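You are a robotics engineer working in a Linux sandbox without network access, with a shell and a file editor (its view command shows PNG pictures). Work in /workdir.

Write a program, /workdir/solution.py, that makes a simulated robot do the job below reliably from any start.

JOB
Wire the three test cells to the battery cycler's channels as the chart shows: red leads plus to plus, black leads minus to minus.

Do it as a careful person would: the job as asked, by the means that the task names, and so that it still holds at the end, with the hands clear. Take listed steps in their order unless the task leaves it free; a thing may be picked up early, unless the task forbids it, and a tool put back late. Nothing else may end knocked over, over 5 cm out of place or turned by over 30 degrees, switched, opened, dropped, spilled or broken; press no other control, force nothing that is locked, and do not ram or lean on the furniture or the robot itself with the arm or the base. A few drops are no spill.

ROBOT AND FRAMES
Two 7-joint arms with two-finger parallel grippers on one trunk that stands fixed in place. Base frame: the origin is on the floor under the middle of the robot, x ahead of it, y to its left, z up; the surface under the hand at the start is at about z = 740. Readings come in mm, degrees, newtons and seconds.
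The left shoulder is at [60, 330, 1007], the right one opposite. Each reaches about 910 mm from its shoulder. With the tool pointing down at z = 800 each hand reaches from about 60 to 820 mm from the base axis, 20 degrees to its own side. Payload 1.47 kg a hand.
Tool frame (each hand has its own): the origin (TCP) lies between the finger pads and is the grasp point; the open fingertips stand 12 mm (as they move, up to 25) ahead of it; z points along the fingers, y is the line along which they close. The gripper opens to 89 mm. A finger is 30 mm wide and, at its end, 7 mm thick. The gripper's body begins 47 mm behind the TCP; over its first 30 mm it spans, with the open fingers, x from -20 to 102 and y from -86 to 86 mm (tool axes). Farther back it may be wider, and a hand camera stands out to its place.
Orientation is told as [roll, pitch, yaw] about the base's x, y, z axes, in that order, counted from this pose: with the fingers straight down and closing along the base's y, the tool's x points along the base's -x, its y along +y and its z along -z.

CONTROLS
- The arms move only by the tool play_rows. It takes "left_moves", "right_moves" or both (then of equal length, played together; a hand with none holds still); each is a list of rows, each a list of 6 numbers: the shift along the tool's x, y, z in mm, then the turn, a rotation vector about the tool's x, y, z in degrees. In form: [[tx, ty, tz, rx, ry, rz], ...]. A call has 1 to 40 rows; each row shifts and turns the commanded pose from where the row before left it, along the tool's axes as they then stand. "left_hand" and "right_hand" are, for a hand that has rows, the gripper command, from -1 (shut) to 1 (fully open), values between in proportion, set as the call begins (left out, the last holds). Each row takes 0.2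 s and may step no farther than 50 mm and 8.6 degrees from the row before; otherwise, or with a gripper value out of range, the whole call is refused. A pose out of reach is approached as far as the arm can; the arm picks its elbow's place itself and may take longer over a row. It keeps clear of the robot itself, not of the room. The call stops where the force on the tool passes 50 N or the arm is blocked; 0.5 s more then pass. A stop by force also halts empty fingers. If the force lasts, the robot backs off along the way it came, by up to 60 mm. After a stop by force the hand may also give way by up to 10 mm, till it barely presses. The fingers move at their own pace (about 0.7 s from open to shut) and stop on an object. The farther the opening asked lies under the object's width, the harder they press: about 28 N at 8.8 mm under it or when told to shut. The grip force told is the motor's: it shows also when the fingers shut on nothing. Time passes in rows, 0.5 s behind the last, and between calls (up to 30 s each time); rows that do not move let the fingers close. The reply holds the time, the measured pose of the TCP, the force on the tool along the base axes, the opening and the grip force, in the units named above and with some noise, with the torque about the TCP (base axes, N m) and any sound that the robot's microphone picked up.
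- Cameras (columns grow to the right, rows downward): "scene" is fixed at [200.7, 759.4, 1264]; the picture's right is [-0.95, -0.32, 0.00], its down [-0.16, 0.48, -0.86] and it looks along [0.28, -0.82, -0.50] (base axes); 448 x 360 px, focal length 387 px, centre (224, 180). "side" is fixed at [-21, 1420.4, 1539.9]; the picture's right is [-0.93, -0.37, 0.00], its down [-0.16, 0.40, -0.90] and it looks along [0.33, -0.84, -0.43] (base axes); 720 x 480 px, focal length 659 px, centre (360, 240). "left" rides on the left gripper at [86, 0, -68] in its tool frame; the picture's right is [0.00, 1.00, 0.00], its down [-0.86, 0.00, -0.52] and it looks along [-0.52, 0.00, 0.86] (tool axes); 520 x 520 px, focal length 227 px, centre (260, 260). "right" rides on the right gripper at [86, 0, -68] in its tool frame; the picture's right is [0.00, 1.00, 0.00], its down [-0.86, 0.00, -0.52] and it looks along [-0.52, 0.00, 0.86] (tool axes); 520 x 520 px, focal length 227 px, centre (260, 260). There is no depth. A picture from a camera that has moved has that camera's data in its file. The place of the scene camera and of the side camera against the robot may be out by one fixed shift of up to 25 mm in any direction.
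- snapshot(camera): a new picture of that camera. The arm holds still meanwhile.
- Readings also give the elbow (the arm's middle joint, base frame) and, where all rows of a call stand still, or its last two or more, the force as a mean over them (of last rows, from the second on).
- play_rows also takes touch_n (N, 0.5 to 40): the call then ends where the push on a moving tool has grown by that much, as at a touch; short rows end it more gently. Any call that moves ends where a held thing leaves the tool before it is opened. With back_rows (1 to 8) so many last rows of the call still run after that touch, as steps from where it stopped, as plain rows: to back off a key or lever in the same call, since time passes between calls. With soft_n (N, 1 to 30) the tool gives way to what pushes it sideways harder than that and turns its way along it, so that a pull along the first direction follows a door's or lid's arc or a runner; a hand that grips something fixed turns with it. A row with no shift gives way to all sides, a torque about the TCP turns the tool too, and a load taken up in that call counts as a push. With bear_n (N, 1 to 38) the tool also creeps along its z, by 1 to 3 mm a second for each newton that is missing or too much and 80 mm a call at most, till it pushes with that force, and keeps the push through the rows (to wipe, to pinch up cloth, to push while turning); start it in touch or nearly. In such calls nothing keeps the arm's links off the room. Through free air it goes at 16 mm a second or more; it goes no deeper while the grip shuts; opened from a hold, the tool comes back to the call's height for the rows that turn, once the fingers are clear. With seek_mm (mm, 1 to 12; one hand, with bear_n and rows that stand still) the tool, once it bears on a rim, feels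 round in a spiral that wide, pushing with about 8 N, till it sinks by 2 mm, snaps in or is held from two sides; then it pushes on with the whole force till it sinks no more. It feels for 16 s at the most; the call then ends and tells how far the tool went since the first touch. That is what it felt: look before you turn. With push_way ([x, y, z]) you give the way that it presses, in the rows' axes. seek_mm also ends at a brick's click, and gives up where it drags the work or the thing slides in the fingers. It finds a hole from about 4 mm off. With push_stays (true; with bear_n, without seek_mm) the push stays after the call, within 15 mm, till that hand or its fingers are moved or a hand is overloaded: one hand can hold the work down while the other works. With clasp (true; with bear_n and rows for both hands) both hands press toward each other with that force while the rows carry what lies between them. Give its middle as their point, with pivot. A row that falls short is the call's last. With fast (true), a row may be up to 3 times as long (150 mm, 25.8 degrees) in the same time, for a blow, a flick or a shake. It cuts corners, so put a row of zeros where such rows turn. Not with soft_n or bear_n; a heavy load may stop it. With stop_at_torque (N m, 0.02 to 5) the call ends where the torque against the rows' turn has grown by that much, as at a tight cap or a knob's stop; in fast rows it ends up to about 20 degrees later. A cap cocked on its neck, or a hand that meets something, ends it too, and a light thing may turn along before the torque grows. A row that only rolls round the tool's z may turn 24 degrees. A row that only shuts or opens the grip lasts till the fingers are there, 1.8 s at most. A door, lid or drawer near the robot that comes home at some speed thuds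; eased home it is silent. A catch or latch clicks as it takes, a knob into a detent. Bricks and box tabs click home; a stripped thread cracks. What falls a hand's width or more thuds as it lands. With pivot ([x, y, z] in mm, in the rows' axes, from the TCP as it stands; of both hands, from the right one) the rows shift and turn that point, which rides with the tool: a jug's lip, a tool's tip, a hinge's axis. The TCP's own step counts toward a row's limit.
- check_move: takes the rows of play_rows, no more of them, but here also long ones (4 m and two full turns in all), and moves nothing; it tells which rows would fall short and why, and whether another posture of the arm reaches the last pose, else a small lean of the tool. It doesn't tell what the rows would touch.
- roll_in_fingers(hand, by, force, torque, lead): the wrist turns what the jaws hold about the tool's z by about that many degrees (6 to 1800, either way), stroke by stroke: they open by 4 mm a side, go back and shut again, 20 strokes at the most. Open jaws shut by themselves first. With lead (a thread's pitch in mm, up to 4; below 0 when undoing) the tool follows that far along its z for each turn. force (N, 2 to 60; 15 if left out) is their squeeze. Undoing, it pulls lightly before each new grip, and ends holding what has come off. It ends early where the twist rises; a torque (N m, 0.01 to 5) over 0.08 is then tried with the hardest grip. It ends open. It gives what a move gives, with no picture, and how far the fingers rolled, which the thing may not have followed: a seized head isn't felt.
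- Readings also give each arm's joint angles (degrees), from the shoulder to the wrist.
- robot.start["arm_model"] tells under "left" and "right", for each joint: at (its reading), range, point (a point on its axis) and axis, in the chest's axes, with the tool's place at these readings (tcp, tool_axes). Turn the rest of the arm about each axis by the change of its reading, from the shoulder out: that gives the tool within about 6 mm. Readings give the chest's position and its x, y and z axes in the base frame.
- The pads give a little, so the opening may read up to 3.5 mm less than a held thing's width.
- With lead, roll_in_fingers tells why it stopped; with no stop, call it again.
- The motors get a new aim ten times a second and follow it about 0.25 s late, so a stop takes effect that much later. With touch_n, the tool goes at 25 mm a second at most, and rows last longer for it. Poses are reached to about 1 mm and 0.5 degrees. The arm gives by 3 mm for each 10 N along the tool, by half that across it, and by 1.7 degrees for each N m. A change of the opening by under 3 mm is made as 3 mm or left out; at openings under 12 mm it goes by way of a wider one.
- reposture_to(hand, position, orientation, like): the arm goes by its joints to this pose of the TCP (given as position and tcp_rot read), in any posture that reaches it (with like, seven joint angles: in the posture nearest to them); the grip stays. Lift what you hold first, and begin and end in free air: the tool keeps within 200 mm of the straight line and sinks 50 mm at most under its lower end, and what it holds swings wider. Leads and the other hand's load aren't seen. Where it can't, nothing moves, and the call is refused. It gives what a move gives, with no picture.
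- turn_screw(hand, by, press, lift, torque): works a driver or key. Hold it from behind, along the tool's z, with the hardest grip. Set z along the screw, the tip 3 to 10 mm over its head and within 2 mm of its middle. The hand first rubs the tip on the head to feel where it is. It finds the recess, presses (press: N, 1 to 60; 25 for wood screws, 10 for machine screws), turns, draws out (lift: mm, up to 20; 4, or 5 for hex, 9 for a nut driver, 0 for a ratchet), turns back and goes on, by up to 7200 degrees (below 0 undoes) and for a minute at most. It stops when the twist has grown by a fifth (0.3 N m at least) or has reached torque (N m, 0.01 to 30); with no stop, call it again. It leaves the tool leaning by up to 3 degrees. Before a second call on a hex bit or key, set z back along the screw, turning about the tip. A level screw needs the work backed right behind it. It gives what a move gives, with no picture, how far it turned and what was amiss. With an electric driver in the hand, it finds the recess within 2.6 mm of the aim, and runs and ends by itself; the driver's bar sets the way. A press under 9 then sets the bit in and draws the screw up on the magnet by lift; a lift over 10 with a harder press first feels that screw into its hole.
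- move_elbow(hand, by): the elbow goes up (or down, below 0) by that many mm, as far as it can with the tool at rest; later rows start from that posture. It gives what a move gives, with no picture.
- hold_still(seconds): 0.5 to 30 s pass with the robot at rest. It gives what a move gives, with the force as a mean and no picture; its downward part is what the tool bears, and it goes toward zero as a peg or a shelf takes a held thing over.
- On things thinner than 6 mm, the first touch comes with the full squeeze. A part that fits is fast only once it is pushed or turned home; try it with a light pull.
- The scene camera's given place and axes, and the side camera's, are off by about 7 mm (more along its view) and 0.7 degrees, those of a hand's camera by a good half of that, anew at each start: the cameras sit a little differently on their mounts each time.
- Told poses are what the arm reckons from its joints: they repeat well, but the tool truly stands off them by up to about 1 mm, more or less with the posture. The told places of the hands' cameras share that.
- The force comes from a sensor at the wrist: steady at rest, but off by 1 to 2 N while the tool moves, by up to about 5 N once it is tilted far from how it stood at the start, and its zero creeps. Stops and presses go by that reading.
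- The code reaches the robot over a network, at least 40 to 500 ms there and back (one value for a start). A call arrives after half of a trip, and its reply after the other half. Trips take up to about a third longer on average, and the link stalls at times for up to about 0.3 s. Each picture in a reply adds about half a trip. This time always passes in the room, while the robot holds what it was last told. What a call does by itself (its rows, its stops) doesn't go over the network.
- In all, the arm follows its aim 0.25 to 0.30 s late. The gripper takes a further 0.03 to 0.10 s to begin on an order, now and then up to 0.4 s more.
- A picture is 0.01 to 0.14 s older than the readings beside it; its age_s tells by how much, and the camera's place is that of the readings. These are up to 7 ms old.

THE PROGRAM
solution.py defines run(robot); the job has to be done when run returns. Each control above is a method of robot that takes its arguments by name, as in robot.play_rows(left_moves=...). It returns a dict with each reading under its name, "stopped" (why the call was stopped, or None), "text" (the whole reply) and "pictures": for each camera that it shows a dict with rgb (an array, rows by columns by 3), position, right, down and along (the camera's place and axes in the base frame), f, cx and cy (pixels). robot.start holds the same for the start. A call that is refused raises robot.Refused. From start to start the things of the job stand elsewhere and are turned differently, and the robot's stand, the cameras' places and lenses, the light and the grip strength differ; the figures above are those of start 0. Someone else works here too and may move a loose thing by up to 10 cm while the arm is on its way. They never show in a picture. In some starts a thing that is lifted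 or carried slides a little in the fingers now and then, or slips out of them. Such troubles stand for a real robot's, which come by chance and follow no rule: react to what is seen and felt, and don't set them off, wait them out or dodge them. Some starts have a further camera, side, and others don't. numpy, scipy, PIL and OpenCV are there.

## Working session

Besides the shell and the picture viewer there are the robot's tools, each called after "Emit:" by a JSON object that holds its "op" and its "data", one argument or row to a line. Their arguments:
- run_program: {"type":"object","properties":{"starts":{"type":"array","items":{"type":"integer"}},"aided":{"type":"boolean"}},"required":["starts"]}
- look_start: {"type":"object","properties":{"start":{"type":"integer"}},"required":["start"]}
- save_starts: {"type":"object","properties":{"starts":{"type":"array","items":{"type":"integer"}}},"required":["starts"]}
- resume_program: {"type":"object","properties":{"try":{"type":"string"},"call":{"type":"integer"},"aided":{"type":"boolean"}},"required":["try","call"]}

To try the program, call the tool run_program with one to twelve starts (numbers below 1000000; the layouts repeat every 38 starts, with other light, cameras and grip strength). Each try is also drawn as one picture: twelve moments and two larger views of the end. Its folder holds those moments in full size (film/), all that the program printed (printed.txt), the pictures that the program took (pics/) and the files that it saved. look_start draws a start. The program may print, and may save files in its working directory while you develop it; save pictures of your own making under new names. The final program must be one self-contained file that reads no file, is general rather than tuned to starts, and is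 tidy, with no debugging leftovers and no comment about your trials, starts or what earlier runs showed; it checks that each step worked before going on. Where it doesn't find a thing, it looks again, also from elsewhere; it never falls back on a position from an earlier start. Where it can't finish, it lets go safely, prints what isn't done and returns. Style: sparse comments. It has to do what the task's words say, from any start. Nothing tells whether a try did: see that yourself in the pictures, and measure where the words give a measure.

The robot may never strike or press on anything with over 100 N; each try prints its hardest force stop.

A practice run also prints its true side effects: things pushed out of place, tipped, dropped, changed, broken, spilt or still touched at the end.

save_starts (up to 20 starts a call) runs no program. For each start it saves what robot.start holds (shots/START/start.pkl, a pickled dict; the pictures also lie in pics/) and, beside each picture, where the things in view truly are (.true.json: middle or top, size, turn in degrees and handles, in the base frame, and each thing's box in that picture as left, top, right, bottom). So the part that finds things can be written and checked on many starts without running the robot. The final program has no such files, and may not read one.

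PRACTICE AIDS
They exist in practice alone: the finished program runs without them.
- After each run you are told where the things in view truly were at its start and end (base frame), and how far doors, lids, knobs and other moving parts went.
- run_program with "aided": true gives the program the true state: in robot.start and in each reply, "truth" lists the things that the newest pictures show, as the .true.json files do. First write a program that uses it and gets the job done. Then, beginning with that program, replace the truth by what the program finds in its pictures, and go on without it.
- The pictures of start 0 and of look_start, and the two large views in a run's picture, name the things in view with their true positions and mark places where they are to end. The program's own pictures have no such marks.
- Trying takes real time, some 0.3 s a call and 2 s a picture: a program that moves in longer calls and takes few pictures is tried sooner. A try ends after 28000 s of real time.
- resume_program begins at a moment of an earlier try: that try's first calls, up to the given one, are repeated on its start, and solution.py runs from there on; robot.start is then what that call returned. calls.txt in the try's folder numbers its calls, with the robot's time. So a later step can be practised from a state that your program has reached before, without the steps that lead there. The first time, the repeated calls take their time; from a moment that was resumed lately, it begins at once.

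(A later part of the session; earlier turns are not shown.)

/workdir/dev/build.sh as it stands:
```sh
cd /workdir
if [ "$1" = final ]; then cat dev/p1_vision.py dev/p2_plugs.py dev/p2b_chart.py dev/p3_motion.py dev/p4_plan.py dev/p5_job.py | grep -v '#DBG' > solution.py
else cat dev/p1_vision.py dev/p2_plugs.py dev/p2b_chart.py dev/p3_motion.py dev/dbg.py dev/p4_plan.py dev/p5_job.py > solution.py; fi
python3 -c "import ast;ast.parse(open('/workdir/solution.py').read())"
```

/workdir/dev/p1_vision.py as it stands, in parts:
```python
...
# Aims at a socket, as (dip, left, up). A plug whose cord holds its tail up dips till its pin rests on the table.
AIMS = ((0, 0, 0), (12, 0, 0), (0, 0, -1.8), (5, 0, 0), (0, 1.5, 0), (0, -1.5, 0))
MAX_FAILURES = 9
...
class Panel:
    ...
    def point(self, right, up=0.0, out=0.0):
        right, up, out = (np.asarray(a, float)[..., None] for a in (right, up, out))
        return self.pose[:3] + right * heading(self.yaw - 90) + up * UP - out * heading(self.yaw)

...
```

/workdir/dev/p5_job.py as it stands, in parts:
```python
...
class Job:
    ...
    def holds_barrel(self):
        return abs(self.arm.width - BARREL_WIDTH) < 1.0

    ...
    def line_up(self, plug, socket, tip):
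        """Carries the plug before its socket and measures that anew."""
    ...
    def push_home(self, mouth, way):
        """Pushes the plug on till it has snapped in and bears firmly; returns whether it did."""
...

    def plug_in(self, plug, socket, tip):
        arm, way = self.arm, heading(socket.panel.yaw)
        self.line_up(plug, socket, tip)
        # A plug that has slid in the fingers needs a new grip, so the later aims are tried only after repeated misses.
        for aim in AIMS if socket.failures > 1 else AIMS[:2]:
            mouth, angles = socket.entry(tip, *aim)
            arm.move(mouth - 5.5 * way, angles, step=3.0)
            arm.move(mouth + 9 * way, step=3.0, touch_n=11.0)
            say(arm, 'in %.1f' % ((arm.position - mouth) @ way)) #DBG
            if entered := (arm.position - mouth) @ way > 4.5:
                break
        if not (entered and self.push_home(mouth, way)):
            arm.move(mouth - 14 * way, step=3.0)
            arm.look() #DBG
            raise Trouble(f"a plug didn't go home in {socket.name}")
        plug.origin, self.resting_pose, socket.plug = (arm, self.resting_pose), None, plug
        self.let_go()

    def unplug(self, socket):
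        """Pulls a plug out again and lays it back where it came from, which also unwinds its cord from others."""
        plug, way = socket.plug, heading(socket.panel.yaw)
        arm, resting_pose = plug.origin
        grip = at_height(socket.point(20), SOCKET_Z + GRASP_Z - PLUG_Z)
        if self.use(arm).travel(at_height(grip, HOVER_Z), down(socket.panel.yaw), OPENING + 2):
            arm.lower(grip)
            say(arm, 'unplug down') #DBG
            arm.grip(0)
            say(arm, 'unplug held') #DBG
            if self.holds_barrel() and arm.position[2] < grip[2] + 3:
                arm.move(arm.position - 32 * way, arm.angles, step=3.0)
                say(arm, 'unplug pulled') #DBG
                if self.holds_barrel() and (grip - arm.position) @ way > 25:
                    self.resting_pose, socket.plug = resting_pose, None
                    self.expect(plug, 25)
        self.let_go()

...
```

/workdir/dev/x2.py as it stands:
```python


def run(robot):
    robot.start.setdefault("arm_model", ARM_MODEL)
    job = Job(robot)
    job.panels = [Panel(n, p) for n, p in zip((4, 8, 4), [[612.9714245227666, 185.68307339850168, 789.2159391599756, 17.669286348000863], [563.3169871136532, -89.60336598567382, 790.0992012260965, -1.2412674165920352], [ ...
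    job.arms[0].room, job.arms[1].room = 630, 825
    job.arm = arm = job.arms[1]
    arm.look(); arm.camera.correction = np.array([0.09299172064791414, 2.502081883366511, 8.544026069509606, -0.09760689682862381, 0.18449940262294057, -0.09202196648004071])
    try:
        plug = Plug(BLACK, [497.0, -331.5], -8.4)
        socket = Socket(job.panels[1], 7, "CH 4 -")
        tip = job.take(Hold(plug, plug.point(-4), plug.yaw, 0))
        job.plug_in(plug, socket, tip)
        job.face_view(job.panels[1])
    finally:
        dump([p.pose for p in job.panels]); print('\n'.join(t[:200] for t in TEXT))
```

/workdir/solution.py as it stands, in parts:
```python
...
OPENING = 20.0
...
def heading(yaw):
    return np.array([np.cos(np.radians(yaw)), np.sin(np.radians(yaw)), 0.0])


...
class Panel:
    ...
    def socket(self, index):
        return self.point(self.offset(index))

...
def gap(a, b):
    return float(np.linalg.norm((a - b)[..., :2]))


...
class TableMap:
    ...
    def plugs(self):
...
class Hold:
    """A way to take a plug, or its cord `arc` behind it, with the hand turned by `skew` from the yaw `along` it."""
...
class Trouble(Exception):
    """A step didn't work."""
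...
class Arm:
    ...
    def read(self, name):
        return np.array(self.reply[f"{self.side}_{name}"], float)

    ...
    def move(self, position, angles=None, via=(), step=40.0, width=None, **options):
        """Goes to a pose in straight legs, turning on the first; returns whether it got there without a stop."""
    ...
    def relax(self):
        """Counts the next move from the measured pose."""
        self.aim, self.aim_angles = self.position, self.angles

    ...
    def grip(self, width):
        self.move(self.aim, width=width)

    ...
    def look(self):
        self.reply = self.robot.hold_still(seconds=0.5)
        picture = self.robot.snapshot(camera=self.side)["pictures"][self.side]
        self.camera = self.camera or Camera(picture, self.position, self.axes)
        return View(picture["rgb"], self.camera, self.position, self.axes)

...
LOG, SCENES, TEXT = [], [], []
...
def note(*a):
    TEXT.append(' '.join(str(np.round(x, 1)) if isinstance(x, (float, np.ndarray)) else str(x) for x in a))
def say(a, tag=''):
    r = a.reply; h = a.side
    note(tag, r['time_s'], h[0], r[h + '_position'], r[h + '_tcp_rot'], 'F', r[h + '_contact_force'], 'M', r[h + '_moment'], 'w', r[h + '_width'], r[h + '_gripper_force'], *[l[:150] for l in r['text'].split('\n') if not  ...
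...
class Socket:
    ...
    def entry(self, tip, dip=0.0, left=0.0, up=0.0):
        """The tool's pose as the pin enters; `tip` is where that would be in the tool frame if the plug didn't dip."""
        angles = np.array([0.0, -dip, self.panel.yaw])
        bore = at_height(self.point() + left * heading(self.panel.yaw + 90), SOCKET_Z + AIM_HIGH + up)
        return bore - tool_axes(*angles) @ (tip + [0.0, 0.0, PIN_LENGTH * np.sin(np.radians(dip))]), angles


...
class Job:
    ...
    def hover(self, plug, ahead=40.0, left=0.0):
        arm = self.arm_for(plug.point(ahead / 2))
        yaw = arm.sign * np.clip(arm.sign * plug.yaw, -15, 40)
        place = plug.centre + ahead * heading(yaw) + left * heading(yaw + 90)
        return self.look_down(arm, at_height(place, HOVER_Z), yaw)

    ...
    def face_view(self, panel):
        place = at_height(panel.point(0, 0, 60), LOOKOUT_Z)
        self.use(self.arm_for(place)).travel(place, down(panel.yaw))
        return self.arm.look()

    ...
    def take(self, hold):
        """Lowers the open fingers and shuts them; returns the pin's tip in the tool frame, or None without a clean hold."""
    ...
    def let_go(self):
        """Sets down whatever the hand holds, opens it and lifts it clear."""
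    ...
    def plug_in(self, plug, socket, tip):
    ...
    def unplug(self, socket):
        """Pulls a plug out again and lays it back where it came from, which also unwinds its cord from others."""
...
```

View /workdir/view/a.png

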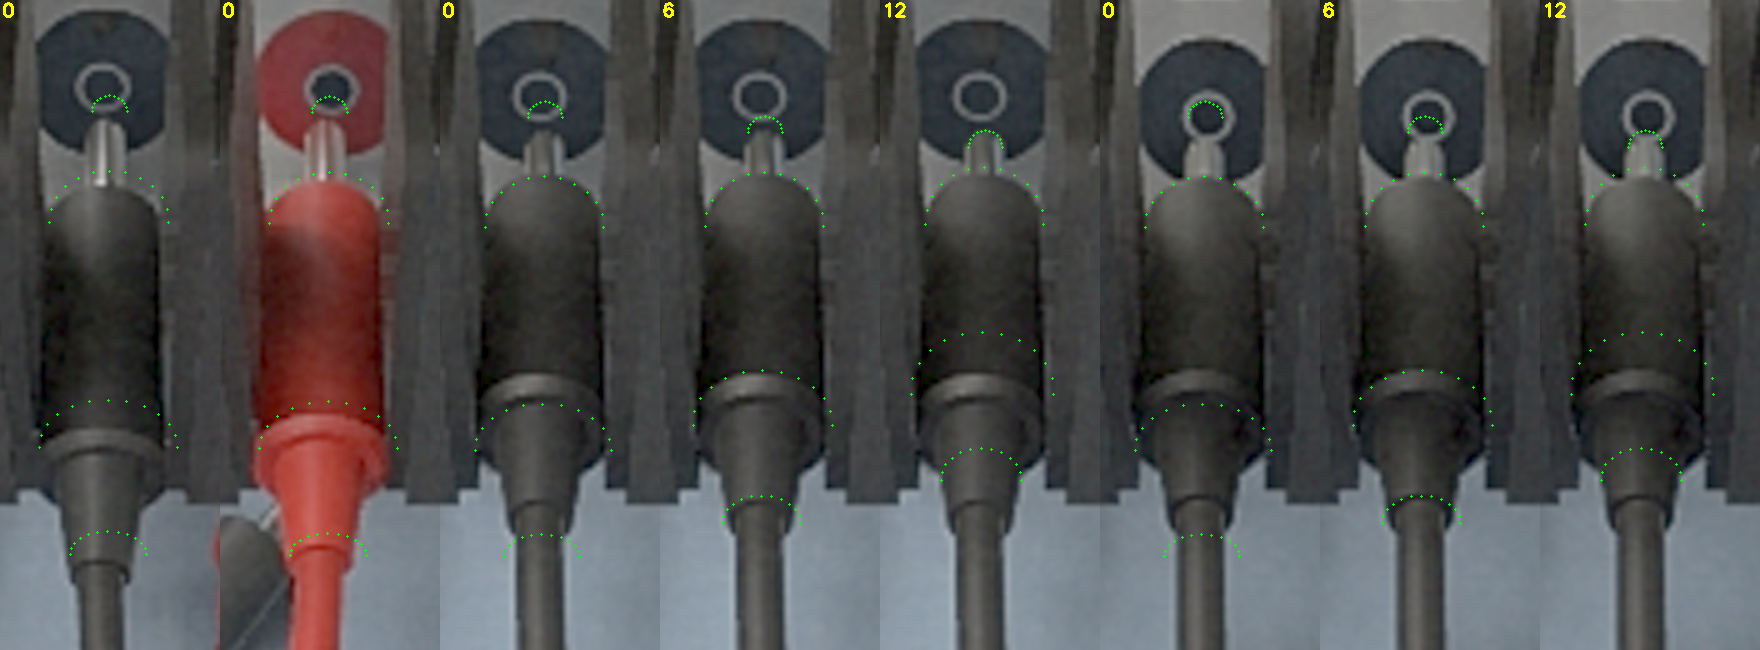

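```bash
cd /workdir; sed -i 's/AIMS = ((0, 0, 0), (12, 0, 0), (0, 0, -1.8), (5, 0, 0), (0, 1.5, 0), (0, -1.5, 0))/AIMS = ((0, 0, 0), (8, 0, 0), (0, 0, -1.8), (14, 0, 0), (0, 1.5, 0), (0, -1.5, 0))/' dev/p1_vision.py; python3 - <<'E'
s=open('/workdir/dev/x2.py').read()
s=s.replace('''        tip = job.take(Hold(plug, plug.point(-4), plug.yaw, 0))
        job.plug_in(plug, socket, tip)
        job.face_view(job.panels[1])
''','''        tip = job.take(Hold(plug, plug.point(-4), plug.yaw, 0))
        rest = job.resting_pose
        global AIMS
        for dip in (8, 6, 10, 4, 12):
            AIMS = ((0, 0, 0), (dip, 0, 0))
            note('------- dip', dip)
            try:
                job.plug_in(plug, socket, tip)
                job.unplug(socket)
            except Trouble as t:
                note(t); job.let_go()
            table = job.hover(plug)
            plug = min(table.plugs(), key=lambda p: gap(p.centre, plug.centre))
            tip = job.take(Hold(plug, plug.point(-4), plug.yaw, 0))
''')
open('/workdir/dev/x2.py','w').write(s.replace("t[:200] for t in TEXT","t[:150] for t in TEXT if t.startswith(('in','push','--','a plug','bore'))"))
E
sh dev/build.sh; cat dev/armmodel.py dev/x2.py >> solution.py
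```

```text
(no output)
```

Emit:
{"op": "resume_program", "data": {
  "try": "028_start63",
  "call": 487
}}

```text
start 63: the program ran to its end; ended at 1116 s after 150 calls; force stops 0; side effects: cy black lead2 a is still touched; picture: runs/030_start63/film.png
truly, at the start (base frame, mm): red test lead middle [384.0, 316.0, 743.0]; red banana plug middle [520.0, 257.0, 746.0], turned -124.0 degrees; red banana plug middle [491.0, 214.0, 746.0], turned -124.0 degrees; black test lead middle [314.0, 170.0, 743.0]; black banana plug middle [454.0, 119.0, 746.0], turned -120.0 degrees; black banana plug middle [428.0, 74.0, 746.0], turned -120.0 degrees; red test lead middle [297.0, -45.0, 743.0]; red banana plug middle [444.0, -24.0, 746.0], turned -92.0 degrees; red banana plug middle [443.0, -76.0, 746.0], turned -92.0 degrees; black test lead middle [345.0, -174.0, 743.0]; black banana plug middle [483.0, -120.0, 746.0], turned -79.0 degrees; black banana plug middle [493.0, -171.0, 746.0], turned -79.0 degrees; red test lead middle [334.0, -306.0, 744.0]; red banana plug middle [471.0, -251.0, 746.0], turned -82.0 degrees; red banana plug middle [484.0, -302.0, 746.0], turned -79.0 degrees; black test lead middle [314.0, -335.0, 743.0]
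truly, at the end (base frame, mm): red test lead middle [453.0, 101.0, 763.0]; red banana plug middle [554.0, 44.0, 790.0], turned -92.0 degrees; red banana plug middle [606.0, 164.0, 790.0], turned -73.0 degrees; black test lead middle [450.0, 84.0, 763.0]; black banana plug middle [618.0, 128.0, 790.0], turned -73.0 degrees; black banana plug middle [553.0, 6.0, 790.0], turned -92.0 degrees; red test lead middle [456.0, 65.0, 770.0]; red banana plug middle [583.0, 236.0, 790.0], turned -72.0 degrees; red banana plug middle [550.0, -108.0, 790.0], turned -92.0 degrees; black test lead middle [472.0, 25.0, 774.0]; black banana plug middle [549.0, -146.0, 790.0], turned -92.0 degrees; black banana plug middle [595.0, 200.0, 790.0], turned -72.0 degrees; red test lead middle [420.0, -298.0, 763.0]; red banana plug middle [559.0, -400.0, 790.0], turned -86.0 degrees; black test lead middle [395.0, -408.0, 755.0]; black banana plug middle [505.0, -329.0, 748.0], turned -88.0 degrees
------- dip 8
bore [-1.   0.5  0. ] tip [-38.4   0.   20.1]
in 1.2 827.7 r [522.3, -221.0, 811.2] [-0.1, 0.2, -1.4] F [-0.5, -0.4, -0.7] M [0.02, 0.0, 0.01] w 12.9 28.0 stopped in row 5 (right hand): the force 
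in 6.9 831.0 r [525.2, -222.0, 807.4] [0.3, -7.8, -1.1] F [-5.3, -2.7, 1.6] M [0.04, 0.0, -0.06] w 12.9 27.4
push 24 18.3 833.0 r [536.6, -222.0, 807.3] [0.1, -7.5, -1.1] F [-15.3, -4.1, 5.4] M [-0.06, 0.01, -0.17] w 12.9 28.3 heard: snap
------- dip 6
bore [-0.   0.1  0. ] tip [-39.7   0.   20.2]
in 0.9 894.0 r [520.7, -220.2, 811.4] [-0.1, 0.3, -1.3] F [0.1, -0.6, -0.7] M [0.01, 0.06, 0.0] w 12.9 28.2 stopped in row 5 (right hand): the force o
in 1.6 897.5 r [519.2, -221.4, 807.9] [0.0, -6.2, -1.0] F [0.0, -0.1, -1.4] M [0.0, -0.03, 0.01] w 12.9 27.5 stopped in row 5 (right hand): the force 
a plug didn't go home in CH 4 -
------- dip 10
bore [-0.1 -0.2  0. ] tip [-39.3   0.   19.3]
in 2.2 947.9 r [522.1, -222.0, 810.3] [0.1, -0.2, -1.0] F [0.1, -0.1, -0.6] M [0.0, 0.01, 0.01] w 12.9 29.0 stopped in row 5 (right hand): the force o
in 7.0 951.2 r [523.6, -221.7, 805.0] [-0.2, -9.7, -1.1] F [-4.4, -1.7, -1.3] M [0.01, 0.07, -0.05] w 12.9 28.0
push 24 15.2 953.4 r [531.8, -221.7, 805.4] [-0.1, -9.3, -1.4] F [-1.4, -1.0, -1.1] M [-0.01, 0.1, -0.01] w 12.9 28.0 stopped in row 6 (right hand): t
a plug didn't go home in CH 4 -
------- dip 4
bore [0.1 0.1 0. ] tip [-38.5   0.   19.7]
in 1.4 1005.6 r [522.2, -220.8, 810.7] [0.0, 0.2, -1.2] F [-0.1, 0.1, -1.1] M [-0.04, -0.03, 0.02] w 12.9 27.7 stopped in row 5 (right hand): the forc
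in 6.9 1008.9 r [526.3, -221.6, 809.7] [0.2, -3.9, -1.3] F [-7.1, -1.9, 1.9] M [0.01, -0.05, -0.05] w 12.9 27.7
push 24 15.1 1010.8 r [534.5, -221.9, 807.8] [0.0, -3.3, -1.2] F [-20.8, -3.9, 6.2] M [-0.02, 0.0, -0.13] w 12.9 28.1
push 27 19.8 1012.0 r [539.2, -222.1, 807.4] [-0.3, -3.4, -1.2] F [-17.5, -2.7, 2.7] M [-0.08, 0.02, -0.12] w 12.9 27.9 heard: snap
------- dip 12
bore [0.3 0.1 0. ] tip [-39.    0.   20.2]
in 1.6 1073.4 r [522.2, -221.3, 810.7] [-0.2, 0.2, -0.9] F [-0.6, -0.1, -0.1] M [0.0, 0.01, 0.0] w 12.9 27.8 stopped in row 5 (right hand): the force 
in 6.8 1076.8 r [523.2, -221.5, 805.1] [0.0, -11.6, -1.6] F [-5.2, -1.2, -0.6] M [-0.06, 0.08, -0.06] w 12.9 27.9
push 24 11.8 1079.0 r [528.2, -221.5, 804.9] [0.0, -10.9, -1.7] F [0.2, 0.4, -3.1] M [0.0, 0.27, -0.01] w 12.9 27.5 stopped in row 6 (right hand): the
a plug didn't go home in CH 4 -
```

```bash
cd /workdir/dev; python3 - <<'E'
s=open('p5_job.py').read()
i=s.index('    def plug_in(');j=s.index('    def unplug(')
s=s[:i]+'''    def plug_in(self, plug, socket, tip):
        arm, way = self.arm, heading(socket.panel.yaw)
        self.line_up(plug, socket, tip)
        # A plug that has slid in the fingers needs a new grip, so the later aims are tried only after that.
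        for aim in AIMS if socket.failures else AIMS[:2]:
            mouth, angles = socket.entry(tip, *aim)
            arm.move(mouth - 5.5 * way, angles, step=3.0)
            arm.move(mouth + 9 * way, step=3.0, touch_n=11.0)
            say(arm, 'in %.1f' % ((arm.position - mouth) @ way)) #DBG
            if entered := (arm.position - mouth) @ way > 4.5:
                break
        home = entered and self.push_home(mouth, way)
        if entered and not home:
            # A plug that sits askew in the fingers jams. Let loose, it lines up with the socket.
            depth, (mouth, square) = (arm.position - mouth) @ way, socket.entry(tip)
            arm.grip(OPENING)
            arm.move(mouth + depth * way, square, step=3.0)
            arm.grip(0)
            say(arm, 'in REGRIP') #DBG
            home = self.holds_barrel() and self.push_home(mouth, way)
        if not home:
            arm.move(mouth - 14 * way, step=3.0)
            arm.look() #DBG
            raise Trouble(f"a plug didn't go home in {socket.name}")
        plug.origin, self.resting_pose, socket.plug = (arm, self.resting_pose), None, plug
        self.let_go()

'''+s[j:]
open('p5_job.py','w').write(s)
s=open('x2.py').read().replace('(8, 6, 10, 4, 12)','(12, 14, 10, 8, 8, 7)')
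open('x2.py','w').write(s)
E
cd ..; sh dev/build.sh; cat dev/armmodel.py dev/x2.py >> solution.py
```

```text
(no output)
```

Emit:
{"op": "resume_program", "data": {
  "try": "028_start63",
  "call": 487
}}

```text
start 63: the program ran to its end; ended at 1212 s after 202 calls; force stops 0; side effects: cy black lead2 a is still touched; picture: runs/031_start63/film.png
truly, at the start (base frame, mm): red test lead middle [384.0, 316.0, 743.0]; red banana plug middle [520.0, 257.0, 746.0], turned -124.0 degrees; red banana plug middle [491.0, 214.0, 746.0], turned -124.0 degrees; black test lead middle [314.0, 170.0, 743.0]; black banana plug middle [454.0, 119.0, 746.0], turned -120.0 degrees; black banana plug middle [428.0, 74.0, 746.0], turned -120.0 degrees; red test lead middle [297.0, -45.0, 743.0]; red banana plug middle [444.0, -24.0, 746.0], turned -92.0 degrees; red banana plug middle [443.0, -76.0, 746.0], turned -92.0 degrees; black test lead middle [345.0, -174.0, 743.0]; black banana plug middle [483.0, -120.0, 746.0], turned -79.0 degrees; black banana plug middle [493.0, -171.0, 746.0], turned -79.0 degrees; red test lead middle [334.0, -306.0, 744.0]; red banana plug middle [471.0, -251.0, 746.0], turned -82.0 degrees; red banana plug middle [484.0, -302.0, 746.0], turned -79.0 degrees; black test lead middle [314.0, -335.0, 743.0]
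truly, at the end (base frame, mm): red test lead middle [453.0, 101.0, 763.0]; red banana plug middle [554.0, 44.0, 790.0], turned -92.0 degrees; red banana plug middle [606.0, 164.0, 790.0], turned -73.0 degrees; black test lead middle [450.0, 84.0, 763.0]; black banana plug middle [618.0, 128.0, 790.0], turned -73.0 degrees; black banana plug middle [553.0, 6.0, 790.0], turned -92.0 degrees; red test lead middle [456.0, 65.0, 770.0]; red banana plug middle [583.0, 236.0, 790.0], turned -72.0 degrees; red banana plug middle [550.0, -108.0, 790.0], turned -92.0 degrees; black test lead middle [472.0, 25.0, 774.0]; black banana plug middle [549.0, -146.0, 790.0], turned -92.0 degrees; black banana plug middle [595.0, 200.0, 790.0], turned -72.0 degrees; red test lead middle [420.0, -298.0, 763.0]; red banana plug middle [559.0, -400.0, 790.0], turned -86.0 degrees; black test lead middle [396.0, -408.0, 755.0]; black banana plug middle [506.0, -326.0, 748.0], turned -86.0 degrees
F [0.3, -0.3, -2.5] M [0.07, 0.26, -0.02] w 12.9 28.0 stopped in row 6 (right hand): t
in REGRIP 902.5 r [530.3, -221.8, 812.5] [0.1, -1.4, -1.3] F [0.6, -0.1, -1.3] M [0.05, 0.08, 0.02] w 12.9 28.2
push 24 19.4 904.2 r [539.7, -222.2, 812.8] [-0.2, -0.5, -1.2] F [-9.2, -1.6, 2.9] M [0.03, 0.19, -0.05] w 12.9 28.2 heard: snap
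push 27 20.5 905.4 r [540.8, -222.0, 812.9] [-0.4, -0.3, -1.2] F [-15.7, -3.0, 6.1] M [-0.03, 0.25, -0.1] w 12.9 27.6
------- dip 10
bore [0.  0.1 0. ] tip [-38.7   0.   19.6]
in 1.8 967.5 r [522.6, -221.8, 810.6] [0.3, -0.2, -1.5] F [-0.1, -0.1, -1.1] M [0.01, -0.03, 0.01] w 12.9 28.1 stopped in row 5 (right hand): the forc
in 6.4 971.1 r [523.8, -221.8, 804.9] [-0.1, -9.8, -1.2] F [-0.6, -0.4, -1.1] M [-0.06, 0.01, -0.03] w 12.9 28.2 stopped in row 5 (right hand): the fo
push 24 13.0 973.3 r [530.4, -221.4, 805.9] [-0.4, -8.9, -1.2] F [1.8, 1.2, -3.6] M [0.08, 0.31, -0.02] w 12.9 28.0 stopped in row 6 (right hand): the
in REGRIP 978.2 r [533.3, -221.8, 811.4] [0.2, -1.1, -1.4] F [-0.4, -2.7, -1.0] M [0.01, 0.0, -0.07] w 12.9 28.2
push 24 18.4 979.7 r [539.2, -222.0, 811.8] [0.0, -0.6, -1.4] F [-11.6, -4.2, 4.0] M [-0.07, 0.1, -0.16] w 12.9 27.7 heard: snap
------- dip 8
bore [-0.1 -0.1  0. ] tip [-38.7   0.   20.5]
in 1.5 1040.5 r [522.1, -221.6, 811.9] [0.0, 0.4, -1.2] F [0.4, -0.4, -0.9] M [0.05, 0.03, 0.0] w 12.9 27.8 stopped in row 5 (right hand): the force o
in 7.1 1043.8 r [524.9, -221.6, 807.5] [-0.1, -8.1, -1.5] F [-5.8, -1.9, 1.0] M [-0.02, -0.02, -0.07] w 12.9 28.4
push 24 18.6 1045.7 r [536.4, -221.6, 807.9] [-0.2, -7.6, -1.5] F [-13.6, -3.2, 5.4] M [-0.11, 0.15, -0.12] w 12.9 28.2 heard: snap
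------- dip 8
bore [-0.1  0.2  0. ] tip [-38.6   0.   19.9]
in 2.4 1106.9 r [523.0, -221.5, 811.8] [0.0, -0.3, -1.3] F [0.5, -0.3, -1.0] M [0.02, 0.06, 0.0] w 12.9 28.2 stopped in row 5 (right hand): the force 
in 2.1 1110.3 r [520.0, -221.1, 806.3] [0.0, -7.5, -1.4] F [-0.5, -0.1, -0.5] M [-0.06, -0.01, -0.01] w 12.9 28.1 stopped in row 5 (right hand): the f
a plug didn't go home in CH 4 -
------- dip 7
bore [0. 0. 0.] tip [-38.3   0.   20.4]
in 1.7 1159.8 r [522.7, -221.4, 811.2] [-0.4, 0.2, -1.5] F [-0.2, -0.2, 0.0] M [-0.04, 0.01, -0.01] w 12.9 27.9 stopped in row 5 (right hand): the for
in 7.4 1163.0 r [525.9, -221.6, 807.7] [0.0, -7.1, -1.4] F [-6.3, -2.6, 2.5] M [-0.09, -0.01, -0.12] w 12.9 28.7
push 24 18.8 1165.0 r [537.3, -221.8, 808.0] [-0.1, -6.9, -1.3] F [-13.5, -4.0, 5.5] M [-0.08, 0.01, -0.17] w 12.9 28.0 heard: snap
```

```bash
cd /workdir/dev; python3 - <<'E'
def sub(f,a,b):
    s=open(f).read(); assert s.count(a)==1,(f,a,s.count(a)); open(f,'w').write(s.replace(a,b))
sub('p5_job.py','''@ way > 4.5:
                break
''','''@ way > 4.5:
                break
            arm.move(mouth - 8 * way, angles, step=3.0)
            arm.relax()
''')
s=open('x2.py').read().replace('(12, 14, 10, 8, 8, 7)','(8, 8, 8, 8, 8, 8)').replace('t[:150]','t[:70]+(" snap" if "snap" in t else "")')
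open('x2.py','w').write(s)
E
cd ..; sh dev/build.sh; cat dev/armmodel.py dev/x2.py >> solution.py; head -c 1200 runs/031_start63/printed.txt
```

```text
------- dip 12
bore [-1.2  0.5  0. ] tip [-38.5   0.   19.4]
in 2.5 828.0 r [523.3, -221.3, 811.3] [-0.1, 0.1, -1.2] F [-0.3, -1.0, 0.8] M [0.03, 0.01, -0.01] w 12.9 27.5 stopped in row 5 (right hand): the force
in 6.4 831.4 r [523.2, -221.6, 803.8] [0.0, -11.4, -1.2] F [-6.4, -1.6, -0.4] M [0.0, 0.03, -0.04] w 12.9 28.1
push 24 10.8 833.5 r [527.6, -221.6, 803.8] [-0.2, -11.0, -1.4] F [0.3, -0.9, -0.8] M [0.03, 0.32, -0.08] w 12.9 27.7 stopped in row 6 (right hand): t
in REGRIP 838.1 r [531.4, -221.8, 810.4] [0.0, -1.0, -1.2] F [0.0, -3.2, -1.3] M [0.04, 0.06, -0.07] w 12.9 27.6
push 24 13.6 840.1 r [534.4, -221.8, 810.5] [0.0, -0.3, -1.2] F [-0.5, -0.8, -0.9] M [0.02, 0.16, -0.08] w 12.9 28.3 stopped in row 5 (right hand): th
a plug didn't go home in CH 4 -
------- dip 14
bore [ 0.2 -0.1  0. ] tip [-39.2   0.   20.4]
in 1.7 892.4 r [522.0, -221.0, 811.4] [0.0, 0.0, -1.0] F [-1.7, -1.7, 1.2] M [-0.01, 0.01, -0.05] w 12.9 27.5 stopped in row 5 (right hand): the force
in 6.2 895.8 r [521.7, -221.3, 803.7] [0.1, -13.6, -1.5] F [-6.2, -0.9, -1.1] M [-0.02, 0.09, -0.02] w 12.9 27.8
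push 24 10.2 898.0 r [525.7, -221.4, 803.8] [-0.1, -12.9, -1.4] F [0.3, -0.3, -2.5] M [0.07, 0.26, -0.02]
```

Emit:
{"op": "resume_program", "data": {
  "try": "028_start63",
  "call": 487
}}

```text
start 63: the program ran to its end; ended at 1219 s after 204 calls; force stops 0; side effects: cy black lead2 a is still touched; picture: runs/032_start63/film.png
truly, at the start (base frame, mm): red test lead middle [384.0, 316.0, 743.0]; red banana plug middle [520.0, 257.0, 746.0], turned -124.0 degrees; red banana plug middle [491.0, 214.0, 746.0], turned -124.0 degrees; black test lead middle [314.0, 170.0, 743.0]; black banana plug middle [454.0, 119.0, 746.0], turned -120.0 degrees; black banana plug middle [428.0, 74.0, 746.0], turned -120.0 degrees; red test lead middle [297.0, -45.0, 743.0]; red banana plug middle [444.0, -24.0, 746.0], turned -92.0 degrees; red banana plug middle [443.0, -76.0, 746.0], turned -92.0 degrees; black test lead middle [345.0, -174.0, 743.0]; black banana plug middle [483.0, -120.0, 746.0], turned -79.0 degrees; black banana plug middle [493.0, -171.0, 746.0], turned -79.0 degrees; red test lead middle [334.0, -306.0, 744.0]; red banana plug middle [471.0, -251.0, 746.0], turned -82.0 degrees; red banana plug middle [484.0, -302.0, 746.0], turned -79.0 degrees; black test lead middle [314.0, -335.0, 743.0]
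truly, at the end (base frame, mm): red test lead middle [453.0, 101.0, 763.0]; red banana plug middle [554.0, 44.0, 790.0], turned -92.0 degrees; red banana plug middle [606.0, 164.0, 790.0], turned -73.0 degrees; black test lead middle [450.0, 84.0, 763.0]; black banana plug middle [618.0, 128.0, 790.0], turned -73.0 degrees; black banana plug middle [553.0, 6.0, 790.0], turned -92.0 degrees; red test lead middle [456.0, 65.0, 770.0]; red banana plug middle [583.0, 236.0, 790.0], turned -72.0 degrees; red banana plug middle [550.0, -108.0, 790.0], turned -92.0 degrees; black test lead middle [472.0, 25.0, 774.0]; black banana plug middle [549.0, -146.0, 790.0], turned -92.0 degrees; black banana plug middle [595.0, 200.0, 790.0], turned -72.0 degrees; red test lead middle [420.0, -298.0, 763.0]; red banana plug middle [547.0, -184.0, 790.0], turned -92.0 degrees; red banana plug middle [559.0, -400.0, 790.0], turned -86.0 degrees; black test lead middle [394.0, -410.0, 755.0]
------- dip 8
bore [-1.   0.5  0. ] tip [-38.4   0.   20.1]
in 1.2 827.7 r [522.3, -221.3, 811.3] [-0.2, 0.2, -1.4] F [-0.3, -0.8,
in 6.8 832.1 r [525.1, -221.7, 807.5] [0.1, -7.8, -1.3] F [-5.1, -0.6,
push 24 18.5 834.1 r [536.8, -221.9, 807.7] [0.0, -7.5, -1.4] F [-12.4 snap
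------- dip 8
bore [ 0.2 -0.1  0. ] tip [-38.3   0.   19.7]
in 1.0 895.5 r [522.3, -220.9, 810.8] [-0.1, 0.0, -1.2] F [0.0, -0.2, 
in 6.4 899.7 r [525.0, -221.6, 807.2] [0.2, -7.9, -1.3] F [-5.3, -1.0,
push 24 18.4 901.6 r [537.0, -222.0, 807.2] [0.0, -7.6, -1.4] F [-13.1 snap
------- dip 8
bore [0. 0. 0.] tip [-38.7   0.   20.3]
in 0.6 963.3 r [521.5, -221.0, 810.5] [-0.4, 0.3, -0.9] F [-2.7, -0.3,
in 6.5 967.5 r [524.6, -221.6, 807.5] [0.4, -7.9, -1.4] F [-5.0, -0.8,
push 24 18.6 969.4 r [536.7, -222.1, 807.5] [0.3, -7.6, -1.5] F [-11.8 snap
------- dip 8
bore [-0.4 -0.1  0. ] tip [-38.4   0.   20.3]
in 1.4 1030.7 r [522.2, -220.7, 811.7] [-0.1, 0.1, -1.3] F [0.2, -0.4,
in 6.6 1035.0 r [524.6, -221.4, 807.9] [-0.2, -7.7, -1.4] F [-4.2, -1.
push 24 18.8 1036.9 r [536.8, -221.9, 807.8] [-0.2, -7.5, -1.3] F [-12 snap
------- dip 8
bore [0.3 0.1 0. ] tip [-37.9   0.   20.1]
in 1.6 1098.9 r [523.2, -221.4, 811.6] [-0.7, 0.3, -1.1] F [-0.1, 0.2,
in 7.1 1103.3 r [525.9, -221.5, 807.6] [0.1, -7.8, -1.7] F [-5.7, -0.9
push 24 18.5 1105.2 r [537.3, -221.6, 807.6] [-0.1, -7.4, -1.6] F [-13 snap
------- dip 8
bore [-0.3  0.3  0. ] tip [-38.    0.   20.9]
in 1.7 1166.6 r [522.9, -221.0, 812.1] [-0.2, 0.2, -1.0] F [-0.7, -0.1
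in 6.8 1171.0 r [525.1, -221.5, 808.4] [0.0, -7.7, -1.5] F [-4.4, -1.0
push 24 19.1 1172.9 r [537.4, -221.8, 808.4] [-0.1, -7.5, -1.4] F [-12 snap
```

```bash
cd /workdir/dev; python3 - <<'E'
def sub(f,a,b):
    s=open(f).read(); assert s.count(a)==1,(f,a,s.count(a)); open(f,'w').write(s.replace(a,b))
sub('p5_job.py','arm.move(arm.position - 32 * way, arm.angles, step=3.0)','arm.move(arm.position - 32 * way, arm.angles, step=3.0, touch_n=30.0)')
E
cat > boxshift.py <<'E'


# ---- experiment: a box is believed to stand elsewhere
_plug_in = Job.plug_in
_done = set()
def _plug_in2(self, plug, socket, tip):
    n = len(self.filled)
    if n in (1, 5, 10) and n not in _done:
        _done.add(n)
        rng = np.random.default_rng(int(abs(plug.centre[0]) * 1000))
        d = rng.uniform(15, 100) * heading(rng.uniform(0, 360))
        socket.panel.pose += np.r_[d, rng.uniform(-10, 10)]
        note('BOXSHIFT', socket.name, d); print('boxshift', socket.name, d.round())
    return _plug_in(self, plug, socket, tip)
Job.plug_in = _plug_in2
E
cd ..; sh dev/build.sh; cat dev/boxshift.py >> solution.py
```

```text
(no output)
```

Emit:
{"op": "run_program", "data": {
  "starts": [114,117,118,121,122,123],
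  "aided": true
}}

```text
start 114: the program ran to its end; ended at 860 s after 503 calls; force stops 0; side effects: none; picture: runs/033_start114/film.png
truly, at the start (base frame, mm): red test lead middle [278.0, 346.0, 743.0]; red banana plug middle [424.0, 319.0, 746.0], turned -111.0 degrees; red banana plug middle [405.0, 270.0, 746.0], turned -111.0 degrees; black test lead middle [343.0, 180.0, 743.0]; black banana plug middle [483.0, 229.0, 746.0], turned -81.0 degrees; black banana plug middle [492.0, 177.0, 746.0], turned -81.0 degrees; red test lead middle [338.0, 53.0, 743.0]; red banana plug middle [476.0, 109.0, 746.0], turned -78.0 degrees; red banana plug middle [487.0, 58.0, 746.0], turned -78.0 degrees; black test lead middle [365.0, -38.0, 743.0]; black banana plug middle [513.0, -20.0, 746.0], turned -93.0 degrees; black banana plug middle [510.0, -72.0, 746.0], turned -93.0 degrees; red test lead middle [341.0, -258.0, 743.0]; red banana plug middle [455.0, -164.0, 746.0], turned -61.0 degrees; red banana plug middle [481.0, -209.0, 746.0], turned -61.0 degrees; black test lead middle [375.0, -362.0, 743.0]
truly, at the end (base frame, mm): red test lead middle [413.0, 201.0, 762.0]; red banana plug middle [555.0, 283.0, 790.0], turned -86.0 degrees; red banana plug middle [551.0, 141.0, 790.0], turned -89.0 degrees; black test lead middle [415.0, 186.0, 763.0]; black banana plug middle [557.0, 245.0, 790.0], turned -86.0 degrees; black banana plug middle [552.0, 103.0, 790.0], turned -89.0 degrees; red test lead middle [476.0, 171.0, 781.0]; red banana plug middle [555.0, -11.0, 790.0], turned -89.0 degrees; red banana plug middle [550.0, 359.0, 790.0], turned -86.0 degrees; black test lead middle [460.0, 134.0, 774.0]; black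 banana plug middle [556.0, -49.0, 790.0], turned -89.0 degrees; black banana plug middle [552.0, 321.0, 790.0], turned -86.0 degrees; red test lead middle [430.0, -192.0, 763.0]; red banana plug middle [557.0, -87.0, 790.0], turned -89.0 degrees; red banana plug middle [570.0, -300.0, 790.0], turned -90.0 degrees; black test lead middle [445.0, -241.0, 766.0]
boxshift CH 3 - [ 15. -14.   0.]
Trouble with CH 3 -: a black lead caught on something.
boxshift CH 1 + [ 48. -40.   0.]
Trouble with CH 1 +: a red lead caught on something.
boxshift cell D + [36. 54.  0.]
Trouble with cell D +: a red lead caught on something.
All three cells are wired.
shifts 4 alarms 0 bad 0 pics 85 margin 128

start 117: the program ran to its end; ended at 1232 s after 784 calls; force stops 0; side effects: none; picture: runs/033_start117/film.png
truly, at the start (base frame, mm): red test lead middle [335.0, 283.0, 743.0]; red banana plug middle [482.0, 265.0, 746.0], turned -107.0 degrees; red banana plug middle [467.0, 216.0, 746.0], turned -107.0 degrees; black test lead middle [347.0, 86.0, 743.0]; black banana plug middle [489.0, 130.0, 746.0], turned -83.0 degrees; black banana plug middle [496.0, 79.0, 746.0], turned -83.0 degrees; red test lead middle [404.0, -5.0, 743.0]; red banana plug middle [549.0, 32.0, 746.0], turned -82.0 degrees; red banana plug middle [551.0, -20.0, 746.0], turned -86.0 degrees; black test lead middle [362.0, -78.0, 743.0]; black banana plug middle [504.0, -95.0, 746.0], turned -104.0 degrees; black banana plug middle [500.0, -144.0, 746.0], turned -107.0 degrees; red test lead middle [410.0, -260.0, 745.0]; red banana plug middle [544.0, -195.0, 746.0], turned -66.0 degrees; red banana plug middle [555.0, -240.0, 747.0], turned -71.0 degrees; black test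 lead middle [382.0, -255.0, 743.0]
truly, at the end (base frame, mm): red test lead middle [458.0, 157.0, 763.0]; red banana plug middle [600.0, 231.0, 790.0], turned -90.0 degrees; red banana plug middle [595.0, 82.0, 790.0], turned -84.0 degrees; black test lead middle [462.0, 113.0, 759.0]; black banana plug middle [600.0, 193.0, 790.0], turned -90.0 degrees; black banana plug middle [599.0, 45.0, 790.0], turned -84.0 degrees; red test lead middle [529.0, 116.0, 782.0]; red banana plug middle [611.0, -69.0, 790.0], turned -85.0 degrees; red banana plug middle [600.0, 307.0, 790.0], turned -90.0 degrees; black test lead middle [514.0, 78.0, 779.0]; black banana plug middle [614.0, -107.0, 790.0], turned -85.0 degrees; black banana plug middle [600.0, 269.0, 790.0], turned -90.0 degrees; red test lead middle [489.0, -245.0, 761.0]; red banana plug middle [618.0, -145.0, 790.0], turned -84.0 degrees; red banana plug middle [626.0, -341.0, 790.0], turned -95.0 degrees; black test lead middle [486.0, -274.0, 763.0]
boxshift CH 3 + [ 38. -81.   0.]
Trouble with CH 3 +: a red lead caught on something.
boxshift cell B - [-4. 34.  0.]
Trouble with cell B -: a black lead caught on something.
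boxshift cell D + [ 18. -59.   0.]
Trouble with cell D +: a red lead caught on something.
Trouble with CH 4 -: a black plug couldn't be got clear of the cords.
Trouble with CH 4 -: a black plug couldn't be got clear of the cords.
All three cells are wired.
shifts 12 alarms 1 bad 0 pics 122 margin 139

start 118: the program ran to its end; ended at 987 s after 580 calls; force stops 0; side effects: none; picture: runs/033_start118/film.png
truly, at the start (base frame, mm): red test lead middle [330.0, 295.0, 743.0]; red banana plug middle [475.0, 265.0, 746.0], turned -112.0 degrees; red banana plug middle [456.0, 217.0, 746.0], turned -112.0 degrees; black test lead middle [345.0, 54.0, 743.0]; black banana plug middle [490.0, 87.0, 746.0], turned -87.0 degrees; black banana plug middle [493.0, 35.0, 746.0], turned -87.0 degrees; red test lead middle [329.0, -103.0, 743.0]; red banana plug middle [450.0, -17.0, 746.0], turned -65.0 degrees; red banana plug middle [473.0, -64.0, 746.0], turned -65.0 degrees; black test lead middle [298.0, -188.0, 744.0]; black banana plug middle [402.0, -107.0, 747.0], turned -73.0 degrees; black banana plug middle [449.0, -133.0, 746.0], turned -64.0 degrees; red test lead middle [344.0, -244.0, 744.0]; red banana plug middle [465.0, -240.0, 746.0], turned -113.0 degrees; red banana plug middle [504.0, -272.0, 746.0], turned -99.0 degrees; black test lead middle [309.0, -419.0, 743.0]
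truly, at the end (base frame, mm): red test lead middle [475.0, 95.0, 766.0]; red banana plug middle [587.0, 43.0, 790.0], turned -93.0 degrees; red banana plug middle [622.0, 167.0, 790.0], turned -77.0 degrees; black test lead middle [472.0, 87.0, 761.0]; black banana plug middle [630.0, 130.0, 790.0], turned -77.0 degrees; black banana plug middle [585.0, 5.0, 790.0], turned -93.0 degrees; red test lead middle [482.0, 66.0, 769.0]; red banana plug middle [605.0, 241.0, 790.0], turned -77.0 degrees; red banana plug middle [580.0, -109.0, 790.0], turned -93.0 degrees; black test lead middle [496.0, 27.0, 774.0]; black banana plug middle [578.0, -147.0, 790.0], turned -93.0 degrees; black banana plug middle [613.0, 203.0, 790.0], turned -77.0 degrees; red test lead middle [430.0, -280.0, 764.0]; red banana plug middle [576.0, -185.0, 790.0], turned -93.0 degrees; red banana plug middle [549.0, -403.0, 790.0], turned -92.0 degrees; black test lead middle [427.0, -323.0, 765.0]
boxshift CH 3 - [-12.  14.   0.]
Trouble with CH 3 -: CH 3 - didn't show ahead of the pin.
boxshift cell B + [-25.   8.   0.]
Trouble with cell B +: cell B + didn't show ahead of the pin.
boxshift CH 4 - [91. 38.  0.]
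Trouble with CH 4 -: a black lead caught on something.
All three cells are wired.
shifts 6 alarms 0 bad 0 pics 95 margin 99

start 121: the program ran to its end; ended at 1098 s after 670 calls; force stops 0; side effects: none; picture: runs/033_start121/film.png
truly, at the start (base frame, mm): red test lead middle [335.0, 241.0, 743.0]; red banana plug middle [478.0, 282.0, 746.0], turned -84.0 degrees; red banana plug middle [484.0, 231.0, 746.0], turned -84.0 degrees; black test lead middle [397.0, 98.0, 743.0]; black banana plug middle [533.0, 178.0, 746.0], turned -60.0 degrees; black banana plug middle [533.0, 119.0, 746.0], turned -69.0 degrees; red test lead middle [376.0, 0.0, 743.0]; red banana plug middle [500.0, 75.0, 746.0], turned -64.0 degrees; red banana plug middle [523.0, 36.0, 746.0], turned -68.0 degrees; black test lead middle [392.0, -48.0, 743.0]; black banana plug middle [541.0, -44.0, 746.0], turned -97.0 degrees; black banana plug middle [533.0, -94.0, 746.0], turned -96.0 degrees; red test lead middle [373.0, -126.0, 743.0]; red banana plug middle [519.0, -151.0, 746.0], turned -110.0 degrees; red banana plug middle [502.0, -200.0, 746.0], turned -110.0 degrees; black test lead middle [401.0, -335.0, 743.0]
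truly, at the end (base frame, mm): red test lead middle [487.0, 145.0, 761.0]; red banana plug middle [613.0, 84.0, 790.0], turned -90.0 degrees; red banana plug middle [615.0, 228.0, 790.0], turned -79.0 degrees; black test lead middle [479.0, 122.0, 760.0]; black banana plug middle [622.0, 191.0, 790.0], turned -79.0 degrees; black banana plug middle [614.0, 46.0, 790.0], turned -90.0 degrees; red test lead middle [520.0, 101.0, 789.0]; red banana plug middle [613.0, -68.0, 790.0], turned -90.0 degrees; red banana plug middle [601.0, 303.0, 790.0], turned 101.0 degrees; black test lead middle [543.0, 95.0, 781.0]; black banana plug middle [614.0, -106.0, 790.0], turned -91.0 degrees; black banana plug middle [608.0, 265.0, 790.0], turned 101.0 degrees; red test lead middle [482.0, -235.0, 763.0]; red banana plug middle [614.0, -144.0, 790.0], turned -90.0 degrees; red banana plug middle [622.0, -343.0, 790.0], turned -100.0 degrees; black test lead middle [493.0, -283.0, 766.0]
boxshift CH 4 + [-15. -11.   0.]
Trouble with CH 4 +: CH 4 + didn't show ahead of the pin.
boxshift cell B + [-72. -51.   0.]
Trouble with cell B +: cell B + didn't show ahead of the pin.
Trouble with cell A -: a black plug couldn't be got clear of the cords.
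boxshift cell D + [-70. -31.   0.]
Trouble with cell D +: cell D + didn't show ahead of the pin.
All three cells are wired.
shifts 9 alarms 0 bad 0 pics 105 margin 136

start 122: the program ran to its end; ended at 796 s after 478 calls; force stops 0; side effects: none; picture: runs/033_start122/film.png
truly, at the start (base frame, mm): red test lead middle [314.0, 185.0, 743.0]; red banana plug middle [456.0, 237.0, 746.0], turned -81.0 degrees; red banana plug middle [460.0, 183.0, 746.0], turned -77.0 degrees; black test lead middle [397.0, 177.0, 743.0]; black banana plug middle [538.0, 224.0, 746.0], turned -81.0 degrees; black banana plug middle [545.0, 172.0, 746.0], turned -81.0 degrees; red test lead middle [362.0, 97.0, 743.0]; red banana plug middle [514.0, 108.0, 746.0], turned -95.0 degrees; red banana plug middle [501.0, 80.0, 747.0], turned -83.0 degrees; black test lead middle [413.0, 31.0, 743.0]; black banana plug middle [557.0, -12.0, 746.0], turned -114.0 degrees; black banana plug middle [532.0, -58.0, 746.0], turned -118.0 degrees; red test lead middle [424.0, -242.0, 743.0]; red banana plug middle [542.0, -150.0, 746.0], turned -62.0 degrees; red banana plug middle [566.0, -196.0, 746.0], turned -62.0 degrees; black test lead middle [354.0, -345.0, 743.0]
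truly, at the end (base frame, mm): red test lead middle [466.0, 202.0, 760.0]; red banana plug middle [595.0, 277.0, 790.0], turned -86.0 degrees; red banana plug middle [614.0, 143.0, 790.0], turned -88.0 degrees; black test lead middle [467.0, 154.0, 761.0]; black banana plug middle [598.0, 239.0, 790.0], turned -86.0 degrees; black banana plug middle [616.0, 105.0, 790.0], turned -88.0 degrees; red test lead middle [532.0, 165.0, 780.0]; red banana plug middle [619.0, -8.0, 790.0], turned -89.0 degrees; red banana plug middle [590.0, 352.0, 790.0], turned -85.0 degrees; black test lead middle [523.0, 142.0, 788.0]; black banana plug middle [620.0, -46.0, 790.0], turned -89.0 degrees; black banana plug middle [593.0, 315.0, 790.0], turned -86.0 degrees; red test lead middle [485.0, -194.0, 764.0]; red banana plug middle [621.0, -85.0, 790.0], turned -88.0 degrees; red banana plug middle [616.0, -302.0, 790.0], turned -84.0 degrees; black test lead middle [487.0, -237.0, 765.0]
boxshift CH 3 + [86. 40.  0.]
Trouble with CH 3 +: a red lead caught on something.
boxshift cell B - [-52.  16.   0.]
Trouble with cell B -: cell B - didn't show ahead of the pin.
boxshift CH 4 - [  9. -40.   0.]
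Trouble with CH 4 -: CH 4 - didn't show ahead of the pin.
All three cells are wired.
shifts 2 alarms 0 bad 0 pics 81 margin 147

start 123: the program ran to its end; ended at 907 s after 515 calls; force stops 0; side effects: none; picture: runs/033_start123/film.png
truly, at the start (base frame, mm): red test lead middle [336.0, 268.0, 743.0]; red banana plug middle [484.0, 277.0, 746.0], turned -97.0 degrees; red banana plug middle [478.0, 225.0, 746.0], turned -97.0 degrees; black test lead middle [314.0, 164.0, 743.0]; black banana plug middle [462.0, 143.0, 746.0], turned -108.0 degrees; black banana plug middle [445.0, 94.0, 746.0], turned -108.0 degrees; red test lead middle [308.0, -29.0, 743.0]; red banana plug middle [453.0, 27.0, 746.0], turned -82.0 degrees; red banana plug middle [450.0, -31.0, 746.0], turned -75.0 degrees; black test lead middle [305.0, -53.0, 745.0]; black banana plug middle [445.0, -71.0, 747.0], turned -107.0 degrees; black banana plug middle [444.0, -120.0, 746.0], turned -111.0 degrees; red test lead middle [298.0, -258.0, 743.0]; red banana plug middle [432.0, -193.0, 746.0], turned -74.0 degrees; red banana plug middle [446.0, -243.0, 746.0], turned -74.0 degrees; black test lead middle [387.0, -453.0, 743.0]
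truly, at the end (base frame, mm): red test lead middle [419.0, 165.0, 762.0]; red banana plug middle [549.0, 90.0, 790.0], turned -87.0 degrees; red banana plug middle [545.0, 233.0, 790.0], turned -93.0 degrees; black test lead middle [409.0, 120.0, 760.0]; black banana plug middle [544.0, 195.0, 790.0], turned -93.0 degrees; black banana plug middle [551.0, 52.0, 790.0], turned -87.0 degrees; red test lead middle [454.0, 120.0, 772.0]; red banana plug middle [549.0, 308.0, 790.0], turned -93.0 degrees; red banana plug middle [557.0, -62.0, 790.0], turned -87.0 degrees; black test lead middle [462.0, 84.0, 779.0]; black banana plug middle [559.0, -100.0, 790.0], turned -87.0 degrees; black banana plug middle [547.0, 270.0, 790.0], turned -93.0 degrees; red test lead middle [440.0, -255.0, 763.0]; red banana plug middle [561.0, -138.0, 790.0], turned -87.0 degrees; red banana plug middle [585.0, -357.0, 790.0], turned -89.0 degrees; black test lead middle [460.0, -298.0, 764.0]
boxshift CH 3 - [ 61. -23.   0.]
Trouble with CH 3 -: a black lead caught on something.
boxshift CH 3 + [-4. 39.  0.]
Trouble with CH 3 +: CH 3 + didn't show ahead of the pin.
boxshift cell D + [88. -5.  0.]
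Trouble with cell D +: a red lead caught on something.
All three cells are wired.
shifts 3 alarms 0 bad 0 pics 83 margin 104
```

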